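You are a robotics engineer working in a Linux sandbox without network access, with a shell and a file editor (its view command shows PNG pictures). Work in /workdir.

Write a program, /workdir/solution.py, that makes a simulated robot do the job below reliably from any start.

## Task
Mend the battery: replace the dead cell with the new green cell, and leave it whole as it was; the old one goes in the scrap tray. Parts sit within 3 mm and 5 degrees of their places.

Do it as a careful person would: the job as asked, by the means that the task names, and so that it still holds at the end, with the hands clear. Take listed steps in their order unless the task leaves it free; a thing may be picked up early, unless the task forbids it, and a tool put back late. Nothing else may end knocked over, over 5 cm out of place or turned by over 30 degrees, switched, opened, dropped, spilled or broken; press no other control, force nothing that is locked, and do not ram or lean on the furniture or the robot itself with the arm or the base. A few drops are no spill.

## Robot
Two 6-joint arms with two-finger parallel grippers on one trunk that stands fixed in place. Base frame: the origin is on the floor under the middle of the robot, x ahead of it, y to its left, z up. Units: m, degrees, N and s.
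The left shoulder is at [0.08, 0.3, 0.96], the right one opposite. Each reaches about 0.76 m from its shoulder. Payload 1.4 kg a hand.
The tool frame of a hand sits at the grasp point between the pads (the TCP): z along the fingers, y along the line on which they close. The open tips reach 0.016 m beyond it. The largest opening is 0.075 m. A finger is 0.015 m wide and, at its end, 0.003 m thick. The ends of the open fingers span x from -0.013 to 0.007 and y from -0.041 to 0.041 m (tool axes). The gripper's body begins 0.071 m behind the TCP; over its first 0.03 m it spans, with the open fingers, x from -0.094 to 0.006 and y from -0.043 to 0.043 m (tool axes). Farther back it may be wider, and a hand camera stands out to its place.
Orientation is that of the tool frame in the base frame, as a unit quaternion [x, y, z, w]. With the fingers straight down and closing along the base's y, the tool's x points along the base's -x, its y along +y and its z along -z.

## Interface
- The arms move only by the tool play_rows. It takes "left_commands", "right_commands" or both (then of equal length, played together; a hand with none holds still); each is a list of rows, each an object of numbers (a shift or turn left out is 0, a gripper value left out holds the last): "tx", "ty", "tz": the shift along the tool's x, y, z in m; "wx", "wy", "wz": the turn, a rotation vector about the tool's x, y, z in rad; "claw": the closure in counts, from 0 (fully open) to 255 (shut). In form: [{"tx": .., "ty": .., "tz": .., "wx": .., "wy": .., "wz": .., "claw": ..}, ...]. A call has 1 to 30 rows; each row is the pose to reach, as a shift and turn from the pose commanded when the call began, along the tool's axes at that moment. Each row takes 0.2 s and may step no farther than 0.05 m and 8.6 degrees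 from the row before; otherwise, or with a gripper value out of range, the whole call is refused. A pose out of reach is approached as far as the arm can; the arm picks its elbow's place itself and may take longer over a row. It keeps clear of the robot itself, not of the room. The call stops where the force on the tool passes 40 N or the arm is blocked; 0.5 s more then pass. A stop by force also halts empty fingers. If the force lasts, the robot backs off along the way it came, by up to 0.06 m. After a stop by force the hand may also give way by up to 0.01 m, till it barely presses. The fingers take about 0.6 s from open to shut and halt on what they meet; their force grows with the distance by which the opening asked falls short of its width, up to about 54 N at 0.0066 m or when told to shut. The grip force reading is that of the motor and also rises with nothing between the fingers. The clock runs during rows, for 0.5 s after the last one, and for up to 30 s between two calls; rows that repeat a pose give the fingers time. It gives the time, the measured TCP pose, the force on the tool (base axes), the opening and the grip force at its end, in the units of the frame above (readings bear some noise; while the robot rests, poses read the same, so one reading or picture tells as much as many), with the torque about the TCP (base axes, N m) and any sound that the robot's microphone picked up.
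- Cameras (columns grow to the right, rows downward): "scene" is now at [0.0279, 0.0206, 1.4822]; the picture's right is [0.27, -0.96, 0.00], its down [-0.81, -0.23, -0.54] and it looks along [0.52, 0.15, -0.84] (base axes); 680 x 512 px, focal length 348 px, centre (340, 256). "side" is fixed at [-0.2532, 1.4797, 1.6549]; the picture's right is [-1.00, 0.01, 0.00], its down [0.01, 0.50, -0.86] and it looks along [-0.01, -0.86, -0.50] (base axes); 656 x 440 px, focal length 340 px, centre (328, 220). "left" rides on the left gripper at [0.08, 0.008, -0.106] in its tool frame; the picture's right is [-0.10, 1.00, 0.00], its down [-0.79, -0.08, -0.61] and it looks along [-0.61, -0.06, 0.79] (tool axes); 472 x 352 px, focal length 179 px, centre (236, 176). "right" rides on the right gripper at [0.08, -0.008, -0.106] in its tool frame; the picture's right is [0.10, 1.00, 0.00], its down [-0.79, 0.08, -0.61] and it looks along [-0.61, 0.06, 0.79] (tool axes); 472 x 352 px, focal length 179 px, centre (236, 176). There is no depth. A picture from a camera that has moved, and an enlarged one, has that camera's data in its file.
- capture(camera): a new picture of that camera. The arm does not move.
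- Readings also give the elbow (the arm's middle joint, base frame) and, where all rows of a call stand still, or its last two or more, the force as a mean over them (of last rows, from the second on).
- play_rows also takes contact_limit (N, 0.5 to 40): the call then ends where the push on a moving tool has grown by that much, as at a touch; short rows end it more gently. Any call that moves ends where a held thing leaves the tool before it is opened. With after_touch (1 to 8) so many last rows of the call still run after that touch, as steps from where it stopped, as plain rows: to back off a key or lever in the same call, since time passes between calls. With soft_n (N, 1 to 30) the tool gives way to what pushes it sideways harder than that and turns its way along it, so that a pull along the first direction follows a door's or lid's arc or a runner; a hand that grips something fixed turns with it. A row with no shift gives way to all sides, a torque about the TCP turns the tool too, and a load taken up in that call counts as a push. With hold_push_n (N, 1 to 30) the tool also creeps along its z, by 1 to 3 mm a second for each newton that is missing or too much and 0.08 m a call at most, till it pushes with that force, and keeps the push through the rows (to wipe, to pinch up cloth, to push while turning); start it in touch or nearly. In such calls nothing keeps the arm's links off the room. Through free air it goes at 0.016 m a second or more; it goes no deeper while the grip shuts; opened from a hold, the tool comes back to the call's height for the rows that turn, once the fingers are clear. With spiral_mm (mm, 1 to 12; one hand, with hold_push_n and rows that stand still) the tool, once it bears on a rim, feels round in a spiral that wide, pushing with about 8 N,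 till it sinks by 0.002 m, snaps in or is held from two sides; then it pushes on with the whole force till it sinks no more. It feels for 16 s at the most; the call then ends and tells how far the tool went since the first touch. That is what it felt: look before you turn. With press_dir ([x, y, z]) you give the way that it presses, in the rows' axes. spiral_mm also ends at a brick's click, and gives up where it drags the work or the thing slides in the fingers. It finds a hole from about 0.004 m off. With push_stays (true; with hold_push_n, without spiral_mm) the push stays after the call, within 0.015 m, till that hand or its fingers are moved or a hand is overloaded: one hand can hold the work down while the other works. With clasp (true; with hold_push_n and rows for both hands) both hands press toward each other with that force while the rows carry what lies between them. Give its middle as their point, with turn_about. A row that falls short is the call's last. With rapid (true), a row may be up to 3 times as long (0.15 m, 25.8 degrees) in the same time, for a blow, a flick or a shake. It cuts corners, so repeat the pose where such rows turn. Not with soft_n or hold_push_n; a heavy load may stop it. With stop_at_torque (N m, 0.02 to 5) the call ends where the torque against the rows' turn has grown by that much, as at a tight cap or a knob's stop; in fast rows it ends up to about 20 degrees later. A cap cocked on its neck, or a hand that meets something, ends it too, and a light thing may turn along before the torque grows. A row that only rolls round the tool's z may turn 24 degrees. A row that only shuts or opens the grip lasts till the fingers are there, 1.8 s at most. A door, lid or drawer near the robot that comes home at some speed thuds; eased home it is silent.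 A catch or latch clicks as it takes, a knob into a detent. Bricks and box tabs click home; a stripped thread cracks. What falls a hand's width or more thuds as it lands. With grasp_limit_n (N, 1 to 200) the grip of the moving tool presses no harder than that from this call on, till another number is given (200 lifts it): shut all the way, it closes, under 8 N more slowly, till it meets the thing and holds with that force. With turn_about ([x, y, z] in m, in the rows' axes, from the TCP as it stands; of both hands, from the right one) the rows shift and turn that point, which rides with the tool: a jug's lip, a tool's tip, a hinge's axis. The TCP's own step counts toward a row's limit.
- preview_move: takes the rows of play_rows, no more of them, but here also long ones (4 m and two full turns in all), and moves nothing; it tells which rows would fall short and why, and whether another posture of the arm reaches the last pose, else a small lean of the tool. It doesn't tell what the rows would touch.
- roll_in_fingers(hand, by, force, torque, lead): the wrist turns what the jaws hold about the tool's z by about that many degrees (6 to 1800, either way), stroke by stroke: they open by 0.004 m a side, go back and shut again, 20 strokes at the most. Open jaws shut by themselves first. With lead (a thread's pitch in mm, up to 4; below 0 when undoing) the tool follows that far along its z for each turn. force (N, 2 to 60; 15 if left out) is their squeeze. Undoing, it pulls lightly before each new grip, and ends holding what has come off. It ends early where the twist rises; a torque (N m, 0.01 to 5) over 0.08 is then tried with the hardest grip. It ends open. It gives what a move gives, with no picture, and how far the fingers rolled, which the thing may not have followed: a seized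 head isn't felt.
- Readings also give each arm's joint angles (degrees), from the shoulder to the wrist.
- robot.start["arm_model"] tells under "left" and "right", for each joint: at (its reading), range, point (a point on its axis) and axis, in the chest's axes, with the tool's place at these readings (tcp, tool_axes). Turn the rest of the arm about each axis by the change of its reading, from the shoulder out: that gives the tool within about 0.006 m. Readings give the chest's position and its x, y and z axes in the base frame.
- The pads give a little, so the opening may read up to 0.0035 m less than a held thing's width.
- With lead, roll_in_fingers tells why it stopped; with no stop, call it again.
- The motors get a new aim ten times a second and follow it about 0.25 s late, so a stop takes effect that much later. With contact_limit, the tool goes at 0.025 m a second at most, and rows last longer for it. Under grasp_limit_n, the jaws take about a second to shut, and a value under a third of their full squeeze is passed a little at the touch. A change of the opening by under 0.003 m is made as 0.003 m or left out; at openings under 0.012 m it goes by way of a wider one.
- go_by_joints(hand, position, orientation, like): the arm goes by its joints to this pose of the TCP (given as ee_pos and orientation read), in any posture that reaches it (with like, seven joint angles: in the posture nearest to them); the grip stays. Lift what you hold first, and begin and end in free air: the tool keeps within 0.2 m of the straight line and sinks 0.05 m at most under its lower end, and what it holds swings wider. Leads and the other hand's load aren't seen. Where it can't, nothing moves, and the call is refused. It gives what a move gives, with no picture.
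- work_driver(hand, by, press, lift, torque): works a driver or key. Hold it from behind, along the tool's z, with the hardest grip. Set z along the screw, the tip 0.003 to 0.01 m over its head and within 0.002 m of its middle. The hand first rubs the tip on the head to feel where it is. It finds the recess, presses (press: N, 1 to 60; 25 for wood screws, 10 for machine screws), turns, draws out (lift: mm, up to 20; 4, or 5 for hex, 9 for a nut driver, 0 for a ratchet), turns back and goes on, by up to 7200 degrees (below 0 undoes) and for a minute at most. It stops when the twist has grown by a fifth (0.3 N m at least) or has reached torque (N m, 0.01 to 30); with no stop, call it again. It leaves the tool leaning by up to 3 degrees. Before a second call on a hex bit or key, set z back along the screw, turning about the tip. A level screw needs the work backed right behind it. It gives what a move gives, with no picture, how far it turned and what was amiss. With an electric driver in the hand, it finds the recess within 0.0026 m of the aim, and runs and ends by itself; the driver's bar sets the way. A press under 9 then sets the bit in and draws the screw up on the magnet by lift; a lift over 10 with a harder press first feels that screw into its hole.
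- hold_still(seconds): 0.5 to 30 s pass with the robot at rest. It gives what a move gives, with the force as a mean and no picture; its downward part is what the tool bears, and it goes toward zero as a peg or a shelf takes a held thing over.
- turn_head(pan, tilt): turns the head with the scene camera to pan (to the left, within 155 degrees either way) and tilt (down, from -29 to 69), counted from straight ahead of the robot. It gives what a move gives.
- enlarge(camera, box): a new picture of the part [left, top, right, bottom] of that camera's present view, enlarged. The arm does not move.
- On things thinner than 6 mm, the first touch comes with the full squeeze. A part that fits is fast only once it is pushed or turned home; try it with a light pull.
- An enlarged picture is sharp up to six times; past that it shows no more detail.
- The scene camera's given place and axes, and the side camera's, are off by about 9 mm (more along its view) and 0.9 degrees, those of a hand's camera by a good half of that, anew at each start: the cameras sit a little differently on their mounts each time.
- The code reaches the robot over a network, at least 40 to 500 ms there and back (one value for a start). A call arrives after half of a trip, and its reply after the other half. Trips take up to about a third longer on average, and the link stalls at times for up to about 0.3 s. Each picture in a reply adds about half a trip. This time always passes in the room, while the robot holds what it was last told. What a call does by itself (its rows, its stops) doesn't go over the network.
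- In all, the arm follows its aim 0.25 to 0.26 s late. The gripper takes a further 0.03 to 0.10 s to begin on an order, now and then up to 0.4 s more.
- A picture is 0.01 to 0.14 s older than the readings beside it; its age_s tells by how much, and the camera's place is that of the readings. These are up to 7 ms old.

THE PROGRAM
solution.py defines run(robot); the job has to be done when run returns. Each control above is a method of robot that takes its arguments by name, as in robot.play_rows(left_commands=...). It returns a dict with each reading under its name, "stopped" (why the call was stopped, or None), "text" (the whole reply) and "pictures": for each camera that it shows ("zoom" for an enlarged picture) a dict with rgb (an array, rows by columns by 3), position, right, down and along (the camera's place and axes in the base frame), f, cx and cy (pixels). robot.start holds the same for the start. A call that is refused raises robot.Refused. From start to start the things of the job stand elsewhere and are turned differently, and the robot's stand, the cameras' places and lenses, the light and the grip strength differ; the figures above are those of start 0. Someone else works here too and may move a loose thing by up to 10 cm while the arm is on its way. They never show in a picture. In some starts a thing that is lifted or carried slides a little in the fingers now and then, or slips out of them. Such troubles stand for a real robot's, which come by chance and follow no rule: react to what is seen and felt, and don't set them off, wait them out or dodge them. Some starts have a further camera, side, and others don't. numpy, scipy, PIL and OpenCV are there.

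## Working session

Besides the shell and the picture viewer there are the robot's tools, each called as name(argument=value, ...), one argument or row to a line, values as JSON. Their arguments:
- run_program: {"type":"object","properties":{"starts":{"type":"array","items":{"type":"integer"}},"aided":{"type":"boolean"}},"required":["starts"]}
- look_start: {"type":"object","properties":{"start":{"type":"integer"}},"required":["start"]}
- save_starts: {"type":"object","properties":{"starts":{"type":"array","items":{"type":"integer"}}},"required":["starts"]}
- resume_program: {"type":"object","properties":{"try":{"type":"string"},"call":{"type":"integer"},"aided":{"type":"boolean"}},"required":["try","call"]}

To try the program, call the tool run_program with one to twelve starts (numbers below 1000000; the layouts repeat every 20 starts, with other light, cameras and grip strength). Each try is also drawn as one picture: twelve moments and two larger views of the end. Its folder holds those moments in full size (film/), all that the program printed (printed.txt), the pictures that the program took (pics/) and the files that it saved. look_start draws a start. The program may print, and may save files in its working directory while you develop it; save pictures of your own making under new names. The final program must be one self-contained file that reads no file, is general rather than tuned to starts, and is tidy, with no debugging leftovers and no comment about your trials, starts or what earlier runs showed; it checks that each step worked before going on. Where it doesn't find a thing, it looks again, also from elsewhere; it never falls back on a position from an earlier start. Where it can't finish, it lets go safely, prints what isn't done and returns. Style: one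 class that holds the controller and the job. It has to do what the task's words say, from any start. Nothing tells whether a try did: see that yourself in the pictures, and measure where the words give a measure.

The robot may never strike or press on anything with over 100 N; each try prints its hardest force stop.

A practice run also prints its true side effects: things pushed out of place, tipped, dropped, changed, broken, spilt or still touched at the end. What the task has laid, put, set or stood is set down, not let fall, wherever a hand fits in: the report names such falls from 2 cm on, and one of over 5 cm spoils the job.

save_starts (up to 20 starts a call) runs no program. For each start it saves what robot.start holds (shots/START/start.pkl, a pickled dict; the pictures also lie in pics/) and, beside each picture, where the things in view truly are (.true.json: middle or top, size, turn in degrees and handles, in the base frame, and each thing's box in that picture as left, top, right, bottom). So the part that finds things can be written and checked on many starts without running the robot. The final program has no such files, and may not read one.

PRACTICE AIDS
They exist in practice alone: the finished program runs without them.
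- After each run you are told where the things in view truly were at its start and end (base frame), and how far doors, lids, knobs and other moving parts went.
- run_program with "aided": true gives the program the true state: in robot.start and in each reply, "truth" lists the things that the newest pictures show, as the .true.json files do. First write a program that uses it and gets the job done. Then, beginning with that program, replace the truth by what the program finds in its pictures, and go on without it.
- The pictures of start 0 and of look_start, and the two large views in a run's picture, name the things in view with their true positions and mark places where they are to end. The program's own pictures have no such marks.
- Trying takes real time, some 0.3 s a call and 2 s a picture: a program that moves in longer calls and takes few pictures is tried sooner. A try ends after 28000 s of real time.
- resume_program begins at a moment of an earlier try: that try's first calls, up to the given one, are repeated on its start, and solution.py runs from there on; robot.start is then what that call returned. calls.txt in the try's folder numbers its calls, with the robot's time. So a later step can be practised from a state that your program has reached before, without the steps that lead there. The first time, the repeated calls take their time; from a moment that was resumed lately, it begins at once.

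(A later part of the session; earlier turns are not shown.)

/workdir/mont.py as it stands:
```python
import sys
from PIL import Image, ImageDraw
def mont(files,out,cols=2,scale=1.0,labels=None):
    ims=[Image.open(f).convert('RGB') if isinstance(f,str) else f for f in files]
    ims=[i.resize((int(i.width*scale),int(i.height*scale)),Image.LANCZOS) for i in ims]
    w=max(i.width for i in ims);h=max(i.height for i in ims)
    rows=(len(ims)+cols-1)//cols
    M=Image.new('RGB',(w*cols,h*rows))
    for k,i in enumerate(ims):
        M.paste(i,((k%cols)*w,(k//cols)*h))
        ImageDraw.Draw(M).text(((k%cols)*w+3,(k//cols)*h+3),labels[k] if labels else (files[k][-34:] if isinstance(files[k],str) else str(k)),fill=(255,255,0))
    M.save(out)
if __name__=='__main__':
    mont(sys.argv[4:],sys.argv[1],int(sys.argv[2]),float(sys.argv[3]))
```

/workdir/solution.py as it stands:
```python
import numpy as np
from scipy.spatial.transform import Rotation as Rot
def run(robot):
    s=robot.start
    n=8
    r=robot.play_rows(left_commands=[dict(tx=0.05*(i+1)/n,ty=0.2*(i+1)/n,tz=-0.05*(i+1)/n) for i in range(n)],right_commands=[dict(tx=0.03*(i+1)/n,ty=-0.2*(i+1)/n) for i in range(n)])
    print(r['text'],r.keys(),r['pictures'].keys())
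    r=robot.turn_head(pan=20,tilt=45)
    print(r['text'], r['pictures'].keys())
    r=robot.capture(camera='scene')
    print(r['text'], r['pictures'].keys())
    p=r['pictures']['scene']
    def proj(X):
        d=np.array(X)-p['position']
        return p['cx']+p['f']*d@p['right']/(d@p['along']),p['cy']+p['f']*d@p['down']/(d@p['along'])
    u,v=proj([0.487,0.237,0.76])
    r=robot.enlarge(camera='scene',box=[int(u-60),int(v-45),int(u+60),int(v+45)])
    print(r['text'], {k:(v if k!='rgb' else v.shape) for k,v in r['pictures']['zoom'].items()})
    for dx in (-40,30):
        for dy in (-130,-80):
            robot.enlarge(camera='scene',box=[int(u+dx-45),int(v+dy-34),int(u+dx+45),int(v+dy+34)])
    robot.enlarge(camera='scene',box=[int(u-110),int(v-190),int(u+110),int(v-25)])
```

run_program(
  starts=[0],
  aided=true,
)

```text
start 0: the program ran to its end; ended at 8 s after 9 calls; force stops 0; side effects: none; picture: runs/003_start0/film.png
truly, at the start (base frame, m): battery shell middle [0.487, 0.237, 0.755], turned -25.0 degrees; green cell middle [0.381, 0.15, 0.749], turned 66.0 degrees; black battery cover middle [0.473, 0.244, 0.766], turned -25.0 degrees; scrap tray top [0.64, 0.035, 0.744], turned 90.0 degrees; red controller card middle [0.294, 0.431, 0.786], turned -45.0 degrees; blue bumper middle [0.212, 0.334, 0.747], turned -45.0 degrees; cradle middle [0.334, 0.228, 0.747], turned -45.0 degrees; white dust filter middle [0.253, 0.472, 0.79], turned -45.0 degrees; red bumper middle [0.18, 0.366, 0.747], turned -45.0 degrees; yellow bumper middle [0.147, 0.399, 0.747], turned -45.0 degrees; fan rack middle [0.253, 0.472, 0.75], turned -45.0 degrees; case fan middle [0.215, 0.511, 0.781], turned -45.0 degrees; green bumper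 middle [0.115, 0.431, 0.747], turned -45.0 degrees; black knurled nut middle [0.053, 0.476, 0.748], turned -45.0 degrees; scrap tray middle [0.64, 0.035, 0.752], turned 90.0 degrees; drive store base middle [0.066, 0.631, 0.814], turned -45.0 degrees
truly, at the end (base frame, m): battery shell middle [0.487, 0.237, 0.755], turned -25.0 degrees; green cell middle [0.381, 0.15, 0.749], turned 66.0 degrees; black battery cover middle [0.473, 0.244, 0.766], turned -25.0 degrees; scrap tray top [0.64, 0.035, 0.744], turned 90.0 degrees; case fan middle [0.215, 0.511, 0.781], turned -45.0 degrees; white dust filter middle [0.253, 0.472, 0.79], turned -45.0 degrees; red controller card middle [0.294, 0.431, 0.786], turned -45.0 degrees; fan rack middle [0.253, 0.472, 0.75], turned -45.0 degrees; green bumper middle [0.115, 0.431, 0.747], turned -45.0 degrees; yellow bumper middle [0.147, 0.399, 0.747], turned -45.0 degrees; red bumper middle [0.18, 0.366, 0.747], turned -45.0 degrees; black knurled nut middle [0.053, 0.476, 0.748], turned -45.0 degrees; blue bumper middle [0.212, 0.334, 0.747], turned -45.0 degrees; drive store base middle [0.066, 0.631, 0.814], turned -45.0 degrees; top bar middle [0.144, 0.709, 0.753], turned -45.0 degrees; leaflet middle [0.281, 0.846, 0.873], turned -45.0 degrees
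t: 2.4
left_ee_pos: [0.2375, 0.5068, 1.0086]
left_orientation: [-0.001, 1.0, 0.005, -0.001]
left_force: [-1.0, -0.5, -1.0]
left_moment: [0.09, 0.01, 0.03]
left_width: 0.0752
left_grasp_force: 0.1
left_joint angles: [-42.8, 6.7, 0.0, 91.0, 81.9, 90.5, -42.7]
left_elbow: [0.0971, 0.335, 1.2219]
right_ee_pos: [0.2441, -0.2132, 0.9555]
right_orientation: [0.0, 1.0, 0.002, 0.001]
right_force: [1.4, -0.2, 1.0]
right_moment: [0.03, 0.0, -0.04]
right_width: 0.0752
right_grasp_force: 0.2
right_joint angles: [20.7, -6.0, 0.0, 115.8, 70.0, 89.8, 20.7]
right_elbow: [0.0531, -0.303, 1.223]
left joints allow a turn about the tool's z of: [70.0, -170.0]
right joints allow a turn about the tool's z of: [100.0, -150.0]
chest position: [0.0001, -0.0001, 0.9601]
chest axes: [[1.0, 0.0, 0.0], [0.0, 1.0, 0.0], [0.0, 0.0, 1.0]]
head pan, tilt: [15.6, 57.2] dict_keys(['stopped', 'text', 't', 'left_ee_pos', 'left_orientation', 'left_force', 'left_moment', 'left_width', 'left_grasp_force', 'left_joint angles', 'left_elbow', 'right_ee_pos', 'right_orientation', 'right_force', 'right_moment', 'right_width', 'right_grasp_force', 'right_joint angles', 'right_elbow', "left joints allow a turn about the tool's z of", "right joints allow a turn about the tool's z of", 'chest position', 'chest axes', 'head pan, tilt', 'truth', 'pictures']) dict_keys([])
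t: 4.0
left_ee_pos: [0.2375, 0.507, 1.0086]
left_orientation: [-0.001, 1.0, 0.005, -0.001]
left_force: [-1.7, -1.1, 0.1]
left_moment: [0.04, 0.01, 0.04]
left_width: 0.0752
left_grasp_force: 0.1
left_joint angles: [-42.8, 6.7, 0.0, 91.0, 81.9, 90.5, -42.7]
left_elbow: [0.0971, 0.335, 1.2219]
right_ee_pos: [0.2437, -0.214, 0.9554]
right_orientation: [-0.001, 1.0, 0.002, 0.0]
right_force: [1.7, 0.5, -0.3]
right_moment: [-0.01, 0.01, 0.02]
right_width: 0.0752
right_grasp_force: 0.1
right_joint angles: [20.6, -6.0, 0.0, 115.9, 70.0, 89.8, 20.6]
right_elbow: [0.0531, -0.303, 1.223]
chest position: [0.0001, -0.0001, 0.9601]
chest axes: [[1.0, 0.0, 0.0], [0.0, 1.0, 0.0], [0.0, 0.0, 1.0]]
head pan, tilt: [20.0, 45.0] dict_keys([])
taken dict_keys(['scene'])
5.67 times; it has an f, cx and cy of its own {'position': array([0.0389, 0.031 , 1.4999]), 'right': array([ 0.3427, -0.9395,  0.    ]), 'down': array([-0.6645, -0.2424, -0.7069]), 'along': array([ 0.6641,  0.2422, -0.7073]), 'f': 1970.2, 'cx': 430.7, 'cy': -140.7, 'age_s': 0.051, 'rgb': (512, 680, 3)}
```

```bash
cd /workdir; ls -R runs/003_start0; cat runs/003_start0/calls.txt; cd runs/003_start0/pics; python ../../../mont.py ../../../v/a.png 3 1.0 $(ls *zoom.png)
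```

```text
runs/003_start0:
calls.txt
film
film.png
pics
printed.txt
solution.py

runs/003_start0/film:
00_0s.png
01_0s.png
02_0s.png
03_4s.png
04_4s.png
05_4s.png
06_4s.png
07_4s.png
08_4s.png
09_8s.png
10_8s.png
11_8s.png

runs/003_start0/pics:
000_left.json
000_left.png
000_right.json
000_right.png
000_scene.json
000_scene.png
000_side.json
000_side.png
003_scene.json
003_scene.png
004_zoom.json
004_zoom.png
005_zoom.json
005_zoom.png
006_zoom.json
006_zoom.png
007_zoom.json
007_zoom.png
008_zoom.json
008_zoom.png
009_zoom.json
009_zoom.png
1 2.4 s play_rows
2 4.0 s turn_head
3 4.3 s capture
4 4.8 s enlarge
5 5.4 s enlarge
6 5.9 s enlarge
7 6.5 s enlarge
8 7.0 s enlarge
9 7.5 s enlarge
```

View /workdir/v/a.png

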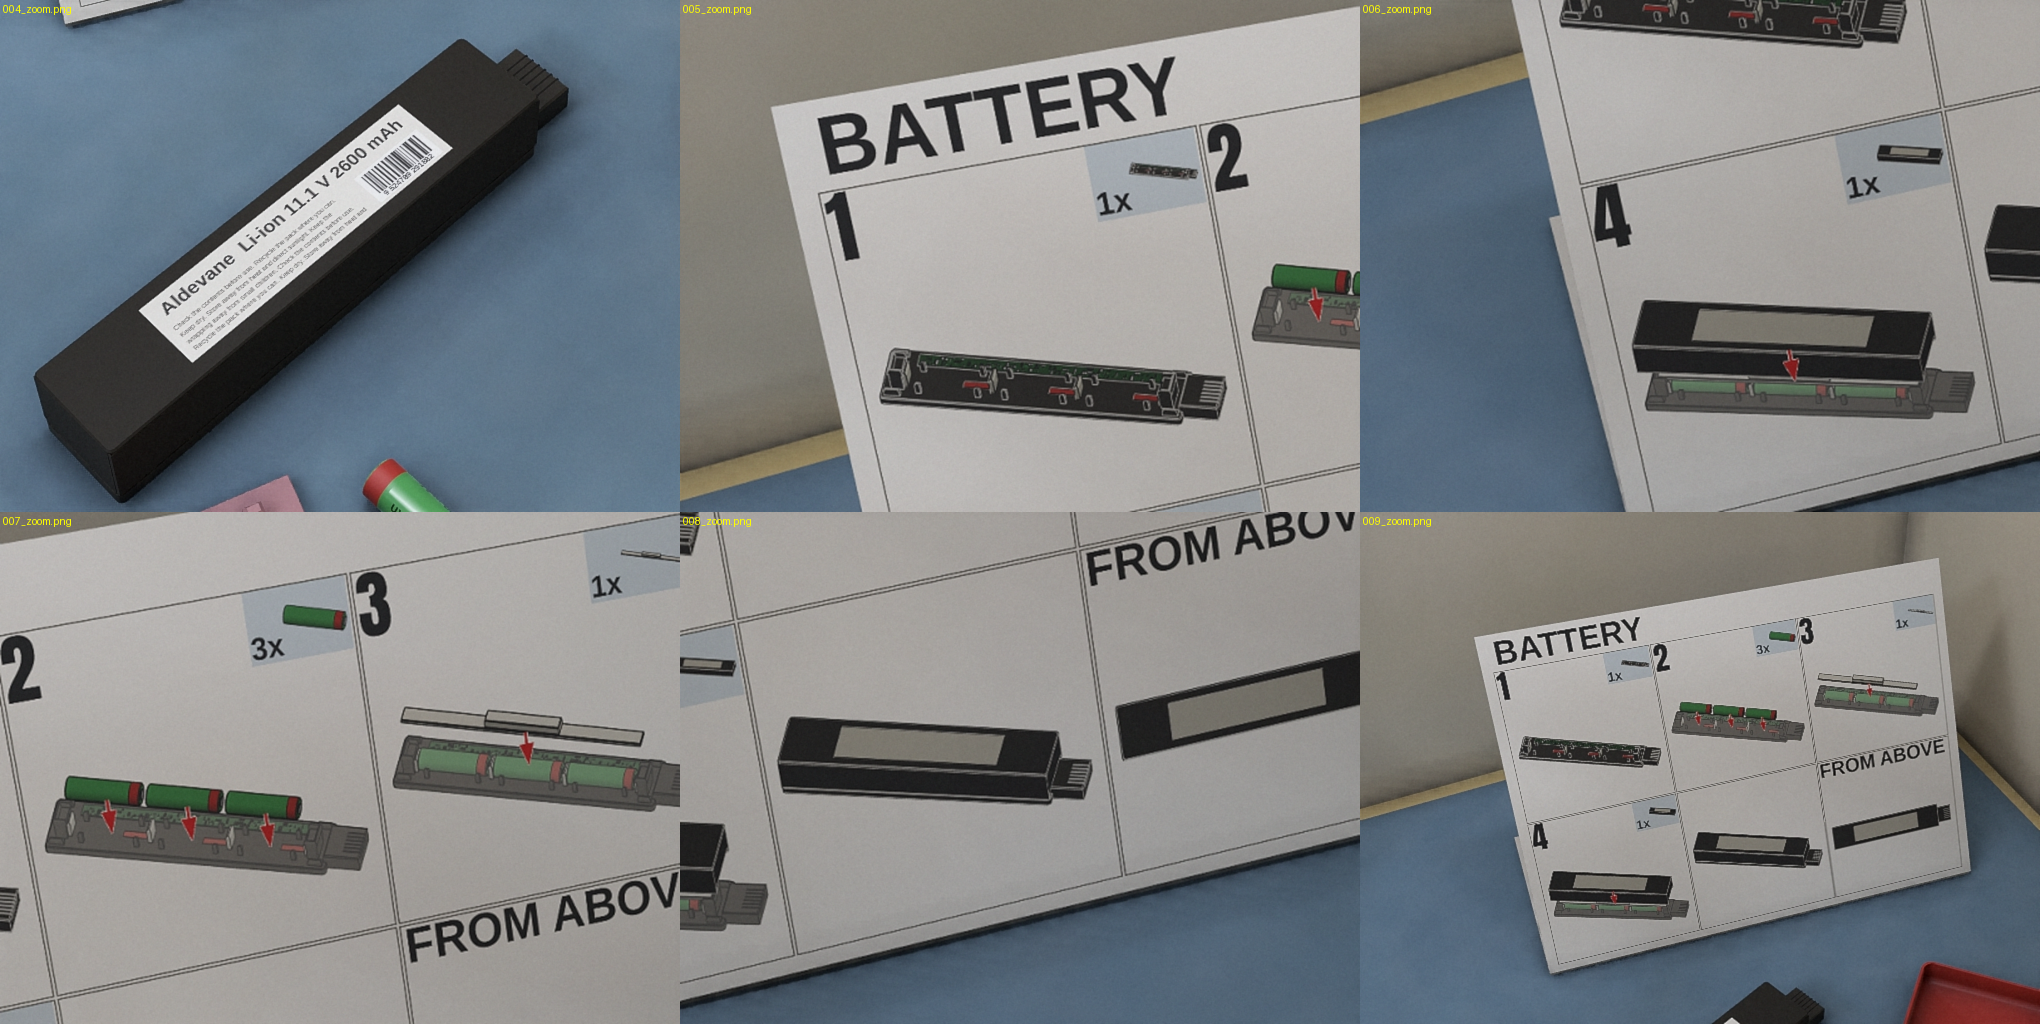

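```bash
cd /workdir; cat > lib0.py <<'E'
import numpy as np, pickle, json
from scipy.spatial.transform import Rotation as Rot
def unit(v): v=np.asarray(v,float); return v/np.linalg.norm(v)
def down(yaw,lean=0.0):
    """tool pointing down, its -x along heading yaw (deg); lean>0 tips the fingers toward the heading"""
    R=np.diag([-1.,1,-1])
    return Rot.from_euler('z',yaw,degrees=True).as_matrix()@Rot.from_euler('y',-lean,degrees=True).as_matrix()@R
class Arm:
    def __init__(s,m,chest):
        idx=[i for i,a in enumerate(m['axis']) if np.linalg.norm(a)>0.5]
        s.idx=idx
        s.at=np.radians(np.array(m['at'])[idx]); s.rng=np.radians(np.array(m['range'])[idx])
        s.pt=np.array(m['point'])[idx]+chest; s.ax=np.array([unit(m['axis'][i]) for i in idx])
        s.tcp=np.array(m['tcp'])+chest; s.R=Rot.from_matrix(np.array(m['tool_axes']).T).as_matrix()
    def fk(s,q,jac=False):
        R=np.eye(3);t=np.zeros(3);P=[];A=[]
        for i in range(6):
            P.append(R@s.pt[i]+t);A.append(R@s.ax[i])
            Ri=Rot.from_rotvec(s.ax[i]*(q[i]-s.at[i])).as_matrix()
            t=t+R@(s.pt[i]-Ri@s.pt[i]);R=R@Ri
        p=R@s.tcp+t;Rt=R@s.R
        if not jac: return p,Rt
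        P=np.array(P);A=np.array(A)
        return p,Rt,np.vstack([np.cross(A,p-P).T,A.T]),P
    def ik(s,p,R,q0=None,it=40):
        q=s.at.copy() if q0 is None else q0.copy()
        for _ in range(it):
            pp,RR,J,_p=s.fk(q,True)
            e=np.r_[p-pp,0.2*Rot.from_matrix(R@RR.T).as_rotvec()]
            if np.linalg.norm(e)<1e-4: break
            J=J.copy();J[3:]*=0.2
            dq=np.linalg.solve(J.T@J+1e-4*np.eye(6),J.T@e)
            dq*=min(1,0.4/np.abs(dq).max())
            q=np.clip(q+dq,s.rng[:,0],s.rng[:,1])
        return q,np.linalg.norm(e)
class Base:
    def __init__(s,robot):
        s.robot=robot; s.r=robot.start; s.truth={}; s.note(robot.start); s.n=0
    def note(s,r):
        if 'left_ee_pos' in r: s.r=r
        tr=r.get('truth')
        if tr:
            for t in (tr['things'] if isinstance(tr,dict) else tr):
                if 'centre' in t: s.truth[t['name']]=t
        return r
    def pose(s,h='left'):
        return np.array(s.r[h+'_ee_pos']),Rot.from_quat(s.r[h+'_orientation']).as_matrix()
    def show(s,tag,h='left'):
        r=s.r
        print(f"{tag}: t={r['t']} p={r[h+'_ee_pos']} q={r[h+'_orientation']} F={r[h+'_force']} M={r[h+'_moment']} w={r[h+'_width']} gf={r[h+'_grasp_force']} j={r[h+'_joint angles']} stop={r['stopped']}", [ (k,v) for k,v in r.items() if 'sound' in k or 'hear' in k])
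    def move(s,p,R=None,h='left',step=0.03,ang=7,claw=None,hold=1,**kw):
        p0,R0=s.pose(h)
        if R is None: R=R0
        d=R0.T@(np.asarray(p)-p0); w=Rot.from_matrix(R0.T@R).as_rotvec()
        n=max(1,int(np.ceil(max(np.linalg.norm(d)/step,np.degrees(np.linalg.norm(w))/ang))))
        assert n+hold<=30
        rows=[]
        for i in list(range(1,n+1))+[n]*hold:
            f=i/n
            row=dict(zip(('tx','ty','tz','wx','wy','wz'),map(float,np.r_[d*f,w*f])))
            if claw is not None: row['claw']=claw
            rows.append(row)
        return s.note(s.robot.play_rows(**{h+'_commands':rows},**kw))
    def shift(s,d,h='left',**kw):
        return s.move(s.pose(h)[0]+np.asarray(d),h=h,**kw)
    def grip(s,claw,h='left',n=3,**kw):
        return s.note(s.robot.play_rows(**{h+'_commands':[{'claw':claw}]*n},**kw))
    def cap(s,c):
        r=s.note(s.robot.capture(camera=c)); return r['pictures'][c]
    def zoom(s,c,box):
        r=s.note(s.robot.enlarge(camera=c,box=[int(b) for b in box])); return r['pictures']['zoom']
    def zoom_at(s,c,pic,X,w):
        u,v=proj(pic,X); H,W=pic['rgb'].shape[:2]; h=w*H/W
        u=np.clip(u,w/2,W-w/2); v=np.clip(v,h/2,H-h/2)
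        return s.zoom(c,[u-w/2,v-h/2,u+w/2,v+h/2])
def proj(p,X):
    d=np.asarray(X)-p['position']; z=d@p['along']
    return np.stack([p['cx']+p['f']*(d@p['right'])/z,p['cy']+p['f']*(d@p['down'])/z],-1)
E
cat > mk.sh <<'E'
#!/bin/bash
cat lib0.py $1 > solution.py
E
chmod +x mk.sh
cat > e1.py <<'E'
def run(robot):
    b=Base(robot)
    print(type(robot.start['truth']))
    c=b.truth['black battery cover']; C=np.array(c['centre']); yaw=c['yaw']
    R=down(yaw)
    b.move([C[0],C[1],0.90],R); b.show('above')
    print(robot.preview_move(left_commands=[{'tz':0.1}])['text'])
    b.move([C[0],C[1],0.90],R); b.show('above')
    b.cap('left')
    b.move([C[0],C[1],0.82],R); b.show('above')
    b.move([C[0],C[1],0.82],R); b.show('above')
    p=b.cap('left'); b.zoom('left',[118,88,354,264])
    sc=b.cap('scene'); b.zoom_at('scene',sc,C,140)
    b.move([C[0],C[1],0.778],R,step=0.01); b.show('down')
    p=b.cap('left'); b.zoom('left',[118,88,354,264])
    b.grip(255,grasp_limit_n=25); b.show('grip')
    p=b.cap('left'); b.zoom('left',[118,88,354,264])
    b.zoom_at('scene',sc,C,140)
    r=b.shift([0,0,0.02],step=0.004); b.show('lift'); print(r['text'])
    b.zoom_at('scene',sc,C,140)
    print(b.truth['battery shell'],b.truth['black battery cover'])
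    r=b.shift([0,0,0.05],step=0.01); b.show('lift')
    b.zoom_at('scene',sc,C,140)
    p=b.cap('left')
    for k,t in b.truth.items(): print(t)
E
./mk.sh e1.py
```

```text
(no output)
```

run_program(
  starts=[0],
  aided=true,
)

```text
start 0: the program ran to its end; ended at 23 s after 22 calls; force stops 0; side effects: pack cover is still touched; picture: runs/004_start0/film.png
truly, at the start (base frame, m): battery shell middle [0.487, 0.237, 0.755], turned -25.0 degrees; green cell middle [0.381, 0.15, 0.749], turned 66.0 degrees; black battery cover middle [0.473, 0.244, 0.766], turned -25.0 degrees; scrap tray top [0.64, 0.035, 0.744], turned 90.0 degrees; red controller card middle [0.294, 0.431, 0.786], turned -45.0 degrees; blue bumper middle [0.212, 0.334, 0.747], turned -45.0 degrees; cradle middle [0.334, 0.228, 0.747], turned -45.0 degrees; white dust filter middle [0.253, 0.472, 0.79], turned -45.0 degrees; red bumper middle [0.18, 0.366, 0.747], turned -45.0 degrees; yellow bumper middle [0.147, 0.399, 0.747], turned -45.0 degrees; fan rack middle [0.253, 0.472, 0.75], turned -45.0 degrees; case fan middle [0.215, 0.511, 0.781], turned -45.0 degrees; green bumper middle [0.115, 0.431, 0.747], turned -45.0 degrees; black knurled nut middle [0.053, 0.476, 0.748], turned -45.0 degrees; scrap tray middle [0.64, 0.035, 0.752], turned 90.0 degrees; drive store base middle [0.066, 0.631, 0.814], turned -45.0 degrees
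truly, at the end (base frame, m): battery shell middle [0.486, 0.237, 0.819], turned -25.0 degrees; green cell middle [0.381, 0.15, 0.749], turned 66.0 degrees; black battery cover middle [0.472, 0.243, 0.83], turned -25.0 degrees; scrap tray top [0.64, 0.035, 0.744], turned 90.0 degrees; cradle middle [0.334, 0.228, 0.747], turned -45.0 degrees; red controller card middle [0.294, 0.431, 0.786], turned -45.0 degrees; scrap tray middle [0.64, 0.035, 0.752], turned 90.0 degrees; blue bumper middle [0.212, 0.334, 0.747], turned -45.0 degrees; leaflet middle [0.772, 0.304, 0.873], turned -52.0 degrees; white dust filter middle [0.253, 0.472, 0.79], turned -45.0 degrees; red bumper middle [0.18, 0.366, 0.747], turned -45.0 degrees; fan rack middle [0.253, 0.472, 0.75], turned -45.0 degrees; yellow bumper middle [0.147, 0.399, 0.747], turned -45.0 degrees; case fan middle [0.215, 0.511, 0.781], turned -45.0 degrees; green bumper middle [0.115, 0.431, 0.747], turned -45.0 degrees
 'tilt': 0, 'foot_top_z': [0.761, 0.798]}
lift: t=22.1 p=[0.4734, 0.2445, 0.8441] q=[0.217, 0.976, 0.002, 0.0] F=[0.2, 0.6, -4.1] M=[0.06, 0.06, 0.02] w=0.0504 gf=21.7 j=[9.4, 47.0, 0.0, 69.6, 63.4, 90.2, -15.8] stop=None []
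{'name': 'battery shell', 'centre': [0.486, 0.237, 0.819], 'size': [0.278, 0.05, 0.031], 'yaw': -25.0, 'tilt': 0, 'foot_top_z': [0.803, 0.835]}
{'name': 'green cell', 'centre': [0.381, 0.15, 0.749], 'size': [0.065, 0.018, 0.018], 'yaw': 66.0, 'tilt': 0, 'foot_top_z': [0.74, 0.758]}
{'name': 'black battery cover', 'centre': [0.472, 0.243, 0.83], 'size': [0.248, 0.05, 0.036], 'yaw': -25.0, 'tilt': 0, 'foot_top_z': [0.811, 0.848]}
{'name': 'red controller card', 'centre': [0.294, 0.431, 0.786], 'size': [0.008, 0.056, 0.08], 'yaw': -45.0, 'tilt': 1, 'foot_top_z': [0.746, 0.826]}
{'name': 'blue bumper', 'centre': [0.212, 0.334, 0.747], 'size': [0.015, 0.076, 0.014], 'yaw': -45.0, 'tilt': 0, 'foot_top_z': [0.74, 0.754]}
{'name': 'cradle', 'centre': [0.334, 0.228, 0.747], 'size': [0.09, 0.05, 0.014], 'yaw': -45.0, 'tilt': 0, 'foot_top_z': [0.74, 0.754]}
{'name': 'white dust filter', 'centre': [0.253, 0.472, 0.79], 'size': [0.006, 0.07, 0.088], 'yaw': -45.0, 'tilt': 0, 'foot_top_z': [0.746, 0.834]}
{'name': 'red bumper', 'centre': [0.18, 0.366, 0.747], 'size': [0.015, 0.076, 0.014], 'yaw': -45.0, 'tilt': 0, 'foot_top_z': [0.74, 0.754]}
{'name': 'yellow bumper', 'centre': [0.147, 0.399, 0.747], 'size': [0.015, 0.076, 0.014], 'yaw': -45.0, 'tilt': 0, 'foot_top_z': [0.74, 0.754]}
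{'name': 'fan rack', 'centre': [0.253, 0.472, 0.75], 'size': [0.16, 0.09, 0.02], 'yaw': -45.0, 'tilt': 0, 'foot_top_z': [0.74, 0.76]}
{'name': 'case fan', 'centre': [0.215, 0.511, 0.781], 'size': [0.015, 0.07, 0.07], 'yaw': -45.0, 'tilt': 0, 'foot_top_z': [0.746, 0.816]}
{'name': 'green bumper', 'centre': [0.115, 0.431, 0.747], 'size': [0.015, 0.076, 0.014], 'yaw': -45.0, 'tilt': 0, 'foot_top_z': [0.74, 0.754]}
{'name': 'black knurled nut', 'centre': [0.053, 0.476, 0.748], 'size': [0.022, 0.022, 0.017], 'yaw': -45.0, 'tilt': 0, 'foot_top_z': [0.74, 0.757]}
{'name': 'scrap tray', 'centre': [0.64, 0.035, 0.752], 'size': [0.12, 0.085, 0.025], 'yaw': 90.0, 'tilt': 0, 'foot_top_z': [0.74, 0.765]}
{'name': 'drive store base', 'centre': [0.066, 0.631, 0.814], 'size': [0.248, 0.108, 0.147], 'yaw': -45.0, 'tilt': 0, 'foot_top_z': [0.74, 0.887]}
{'name': 'leaflet', 'centre': [0.772, 0.304, 0.873], 'size': [0.42, 0.193, 0.265], 'yaw': -52.0, 'tilt': 0, 'foot_top_z': [0.74, 1.005]}
```

```bash
cd /workdir; head -c 3500 runs/004_start0/printed.txt; cd runs/004_start0/pics; ls *.png; python ../../../mont.py ../../../v/a.png 4 0.75 $(ls *.png | grep -v ^000)
```

```text
<class 'list'>
above: t=2.4 p=[0.4724, 0.2441, 0.9008] q=[0.213, 0.977, 0.0, 0.003] F=[0.2, 0.6, 0.2] M=[0.07, 0.02, 0.03] w=0.0752 gf=0.1 j=[9.3, 44.6, 0.0, 60.8, 74.4, 90.0, -15.3] stop=None []
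every row is in reach
above: t=4.1 p=[0.4735, 0.2443, 0.9002] q=[0.215, 0.977, -0.001, 0.001] F=[-3.2, 0.2, 0.4] M=[0.03, 0.0, 0.04] w=0.0752 gf=0.1 j=[9.2, 45.1, 0.0, 60.0, 74.8, 89.9, -15.6] stop=None []
above: t=6.3 p=[0.4717, 0.2438, 0.8201] q=[0.218, 0.976, 0.0, -0.004] F=[0.7, 0.6, -0.3] M=[-0.03, 0.02, -0.02] w=0.0752 gf=0.1 j=[9.5, 48.7, 0.0, 72.1, 59.6, 90.0, -15.8] stop=None []
above: t=7.6 p=[0.4733, 0.2437, 0.8185] q=[0.218, 0.976, 0.0, -0.002] F=[1.4, -0.1, 0.1] M=[0.0, 0.01, -0.01] w=0.0752 gf=0.2 j=[9.5, 49.0, 0.0, 71.9, 59.3, 90.1, -15.7] stop=None []
down: t=11.7 p=[0.4733, 0.2436, 0.78] q=[0.218, 0.976, 0.001, -0.001] F=[0.8, 0.2, -0.2] M=[0.0, 0.02, -0.03] w=0.0752 gf=0.1 j=[9.5, 52.2, 0.0, 75.3, 52.6, 90.1, -15.7] stop=None []
grip: t=15.5 p=[0.4739, 0.2439, 0.7792] q=[0.218, 0.976, 0.002, 0.002] F=[0.7, 0.3, 2.1] M=[-0.11, 0.08, 0.0] w=0.0504 gf=21.6 j=[9.5, 52.1, 0.0, 75.7, 52.0, 90.2, -15.8] stop=None []
lift: t=19.3 p=[0.4731, 0.2441, 0.7939] q=[0.218, 0.976, 0.002, 0.0] F=[0.9, 0.0, -4.6] M=[-0.02, 0.02, -0.03] w=0.0504 gf=20.9 j=[9.4, 50.7, 0.0, 74.7, 54.5, 90.2, -15.8] stop=None []
t: 19.3
left_ee_pos: [0.4731, 0.2441, 0.7939]
left_orientation: [0.218, 0.976, 0.002, 0.0]
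left_force: [0.9, 0.0, -4.6]
left_moment: [-0.02, 0.02, -0.03]
left_width: 0.0504
left_grasp_force: 20.9
left_joint angles: [9.4, 50.7, 0.0, 74.7, 54.5, 90.2, -15.8]
left_elbow: [0.2812, 0.263, 1.1268]
right_ee_pos: [0.2723, -0.0131, 0.9577]
right_orientation: [-0.003, 1.0, 0.004, -0.001]
right_force: [0.8, 0.1, -0.1]
right_moment: [0.06, 0.02, 0.01]
right_width: 0.0752
right_grasp_force: 0.0
right_joint angles: [48.1, 25.0, 0.0, 79.1, 75.7, 89.7, 47.7]
right_elbow: [0.1479, -0.2023, 1.1991]
left joints allow a turn about the tool's z of: [100.0, -140.0]
chest position: [0.0001, -0.0001, 0.9601]
chest axes: [[1.0, 0.0, -0.0001], [0.0, 1.0, 0.0], [0.0001, 0.0, 1.0]]
head pan, tilt: [15.6, 57.2]
{'name': 'battery shell', 'centre': [0.486, 0.237, 0.769], 'size': [0.278, 0.05, 0.031], 'yaw': -25.0, 'tilt': 0, 'foot_top_z': [0.752, 0.785]} {'name': 'black battery cover', 'centre': [0.472, 0.243, 0.779], 'size': [0.248, 0.05, 0.036], 'yaw': -25.0, 'tilt': 0, 'foot_top_z': [0.761, 0.798]}
lift: t=22.1 p=[0.4734, 0.2445, 0.8441] q=[0.217, 0.976, 0.002, 0.0] F=[0.2, 0.6, -4.1] M=[0.06, 0.06, 0.02] w=0.0504 gf=21.7 j=[9.4, 47.0, 0.0, 69.6, 63.4, 90.2, -15.8] stop=None []
{'name': 'battery shell', 'centre': [0.486, 0.237, 0.819], 'size': [0.278, 0.05, 0.031], 'yaw': -25.0, 'tilt': 0, 'foot_top_z': [0.803, 0.835]}
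{'name': 'green cell', 'centre': [0.381, 0.15, 0.749], 'size': [0.065, 0.018, 0.018], 'yaw': 66.0, 'tilt': 0, 'foot_top_z': [0.74, 0.758]}
{'name': 'black battery cover', 'centre': [0.472, 0.243, 0.83], 'size': [0.248, 0.05, 0.036], 'yaw': -25.0, 'tilt': 0, 'foot_top_z': [0.811, 0.848]}
{'name': 'red controller card', 'centre': [0.294, 0.431, 0.786], 'size': [0.008, 0.056, 0.08], 'yaw': -45.0, 'tilt': 1, 'foot_top_z': [0.746, 0.826]}
{'name': 'blue bumper', 'centre': [0.212, 0.334, 0.747], 'size': [0.015, 0.076, 0.014], 'yaw': -45.0, 'tilt': 0, 'foot_top_z': [0.74, 0.754]}
{'name': 'cradle', 'centre': [0.334, 0.228, 0.747], 'size': [0.09, 0.05, 0.014], 'yaw': -45.0, 'tilt': 0, 'foot_top_z': [0.74, 0.754]}
{'name': 'white dust filter', 'centre': [0.253, 000_left.png
000_right.png
000_scene.png
000_side.png
004_left.png
008_left.png
009_zoom.png
010_scene.png
011_zoom.png
013_left.png
014_zoom.png
017_left.png
018_zoom.png
019_zoom.png
021_zoom.png
024_zoom.png
025_left.png
```

View /workdir/v/a.png

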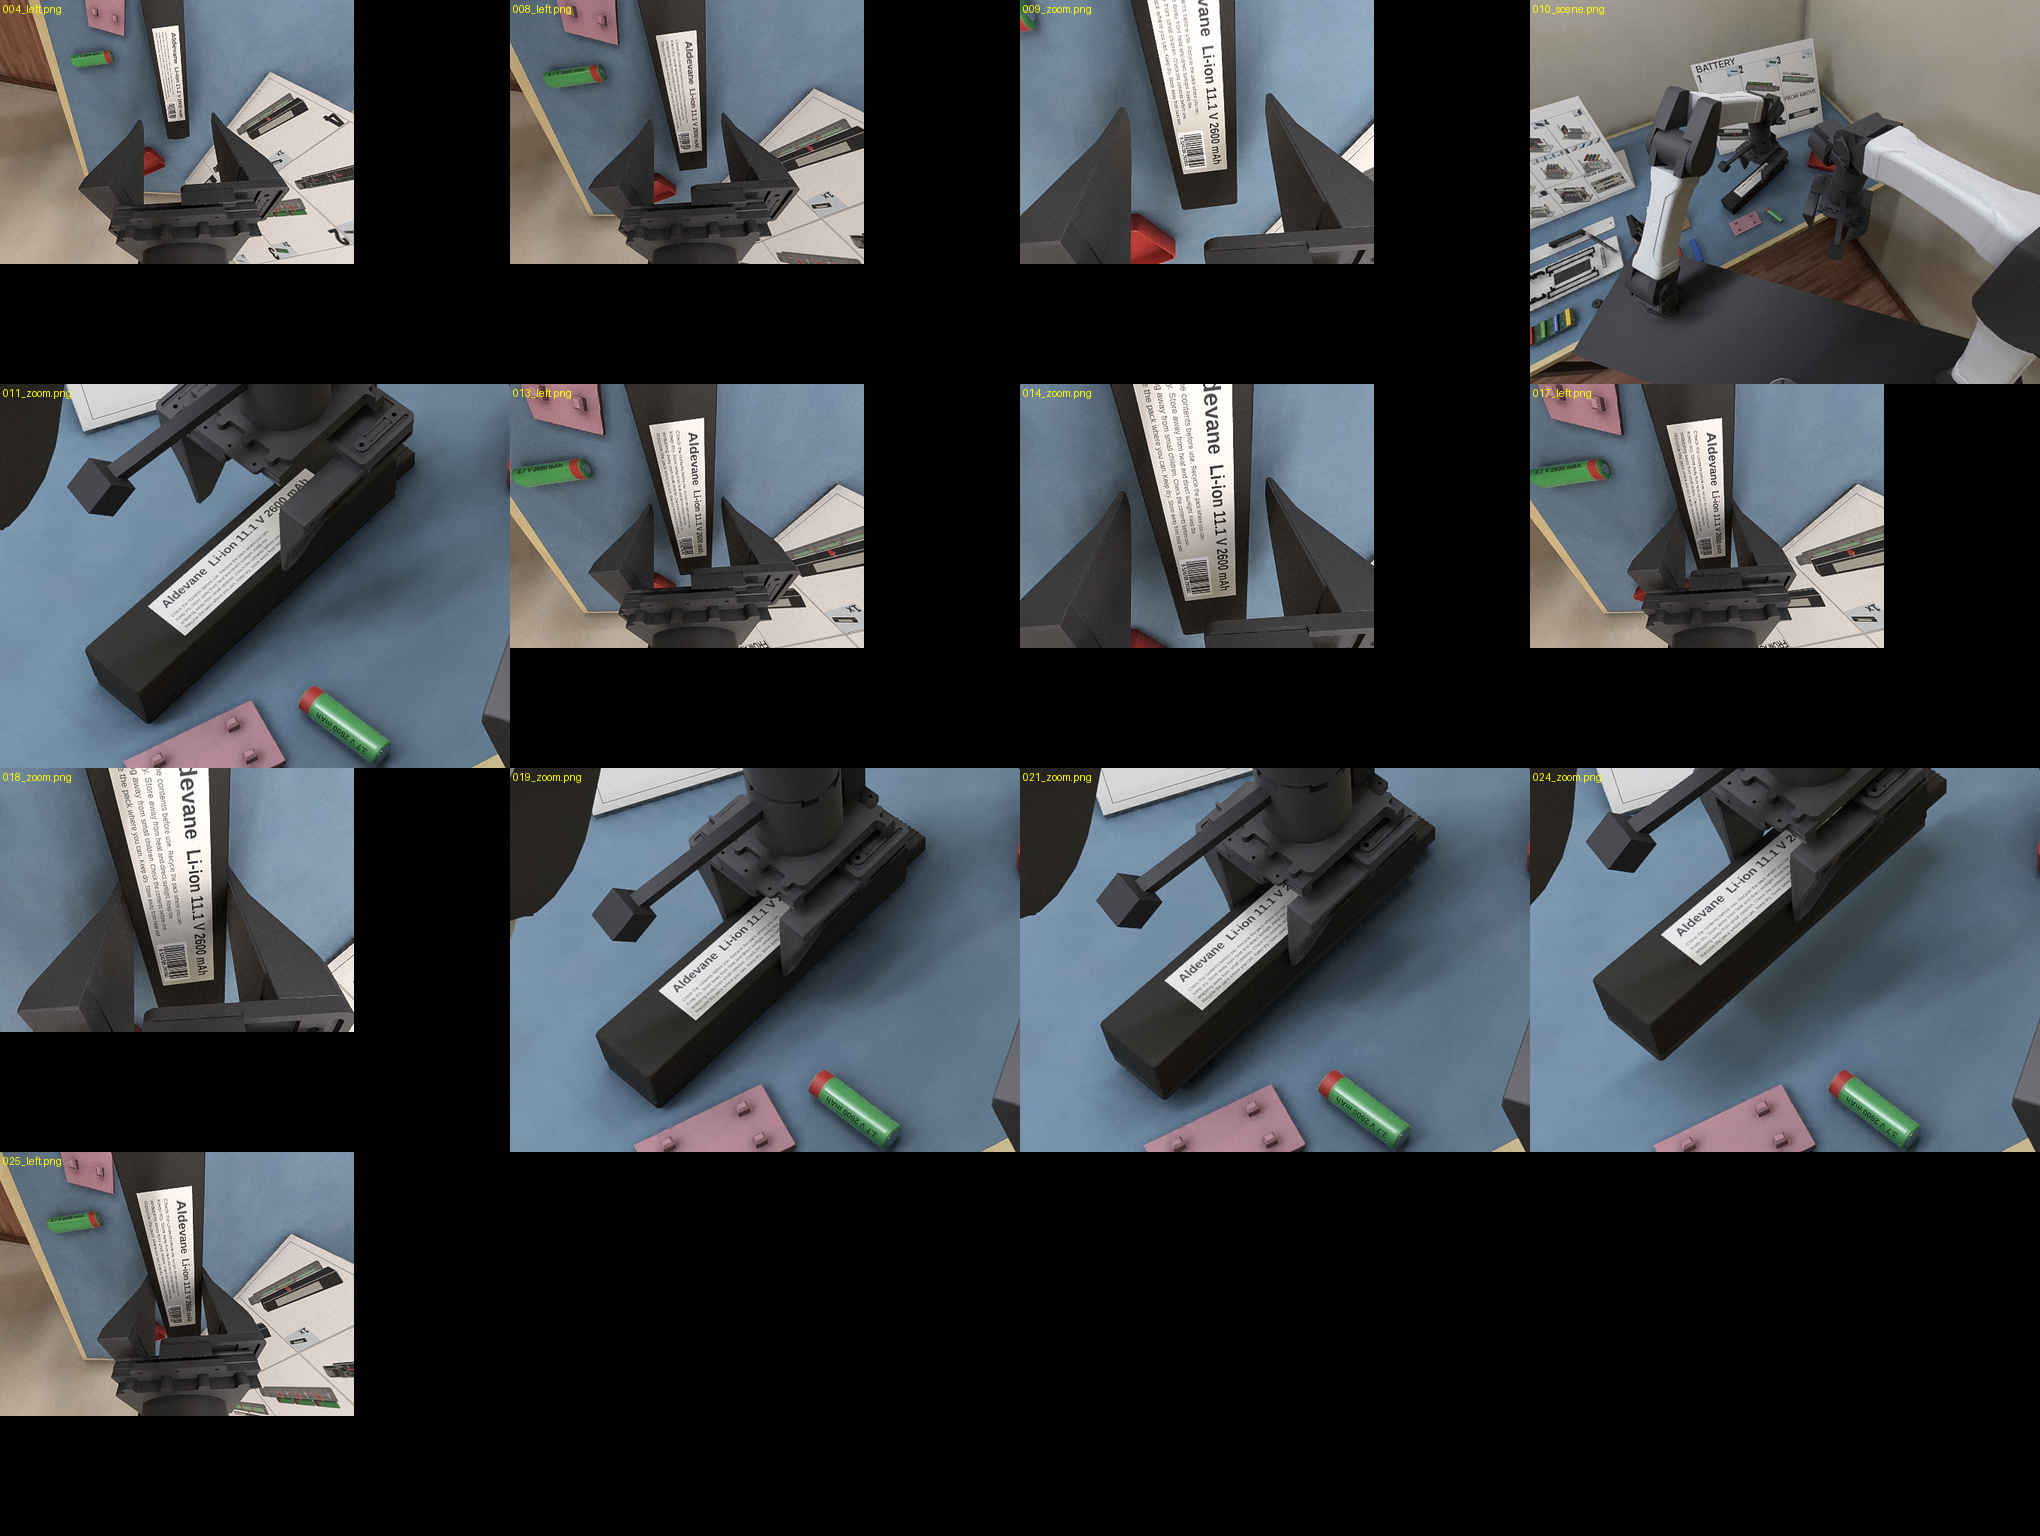

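```bash
cd /workdir; cat > topmap.py <<'E'
import pickle,numpy as np,cv2,json,glob
from lib0 import proj
from mont import mont
from PIL import Image
ims=[]
for s in range(20):
    d=pickle.load(open(f'shots/{s}/start.pkl','rb'))
    res=0.002
    xs=np.arange(0.9,0.1,-res); ys=np.arange(0.6,-0.3,-res)
    X,Y=np.meshgrid(xs,ys,indexing='ij')
    P=np.stack([X,Y,np.full_like(X,0.74)],-1)
    p=d['pictures']['scene']
    uv=proj(p,P).astype(np.float32)
    im=cv2.remap(p['rgb'],uv[...,0],uv[...,1],cv2.INTER_LINEAR)
    T={}
    for f in glob.glob(f'shots/{s}/pics/*.true.json'):
        for t in json.load(open(f))['things']:
            if 'centre' in t: T[t['name']]=t
    for n,t in T.items():
        a=np.radians(t['yaw']);R=np.array([[np.cos(a),-np.sin(a)],[np.sin(a),np.cos(a)]])
        c=np.array([[1,1],[1,-1],[-1,-1],[-1,1]])*np.array(t['size'][:2])/2@R.T+t['centre'][:2]
        cv2.polylines(im,[np.stack([(0.6-c[:,1])/res,(0.9-c[:,0])/res],-1).astype(np.int32)],True,(255,255,0),1)
    cv2.circle(im,(int(0.3/res),int(0.84/res)),int(0.49/res),(0,255,255),1)
    cv2.circle(im,(int(0.9/res),int(0.84/res)),int(0.6/res),(255,0,255),1)
    ims.append(Image.fromarray(im))
mont(ims,'v/a.png',5,0.8)
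E
python topmap.py
cat > e2.py <<'E'
def run(robot):
    b=Base(robot)
    c=b.truth['black battery cover']; C=np.array(c['centre']); yaw=c['yaw']
    ax=np.array([np.cos(np.radians(yaw)),np.sin(np.radians(yaw)),0])
    R=down(yaw)
    K=C+ax*0.140
    RR=down(yaw+180,25)
    b.move([K[0],K[1],0.88],RR,h='right',claw=255); b.show('R above','right')
    b.move([K[0],K[1],0.81],RR,h='right'); b.show('R above','right')
    b.cap('right')
    sc=b.cap('scene'); b.zoom_at('scene',sc,K*[1,1,0]+[0,0,0.76],110)
    r=b.move([K[0],K[1],0.76],RR,h='right',step=0.005,contact_limit=6); b.show('R touch','right'); print(r['text'][:300])
    b.zoom_at('scene',sc,K*[1,1,0]+[0,0,0.76],110)
    b.cap('right')
    r=b.note(robot.play_rows(right_commands=[{}]*8,hold_push_n=20,push_stays=True,press_dir=list(map(float,b.pose('right')[1].T@[0,0,-1])))); b.show('R push','right'); print(r['text'][:300])
    b.move([C[0],C[1],0.84],R); b.show('above')
    b.move([C[0],C[1],0.778],R,step=0.01); b.show('down')
    b.grip(255,grasp_limit_n=40); b.show('grip')
    for i in range(6):
        r=b.shift([0,0,0.008],step=0.004); b.show('lift'); b.show('   R','right')
        b.zoom_at('scene',sc,C,160)
        print(b.truth['battery shell'],b.truth['black battery cover'])
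E
./mk.sh e2.py
```

```text
(no output)
```

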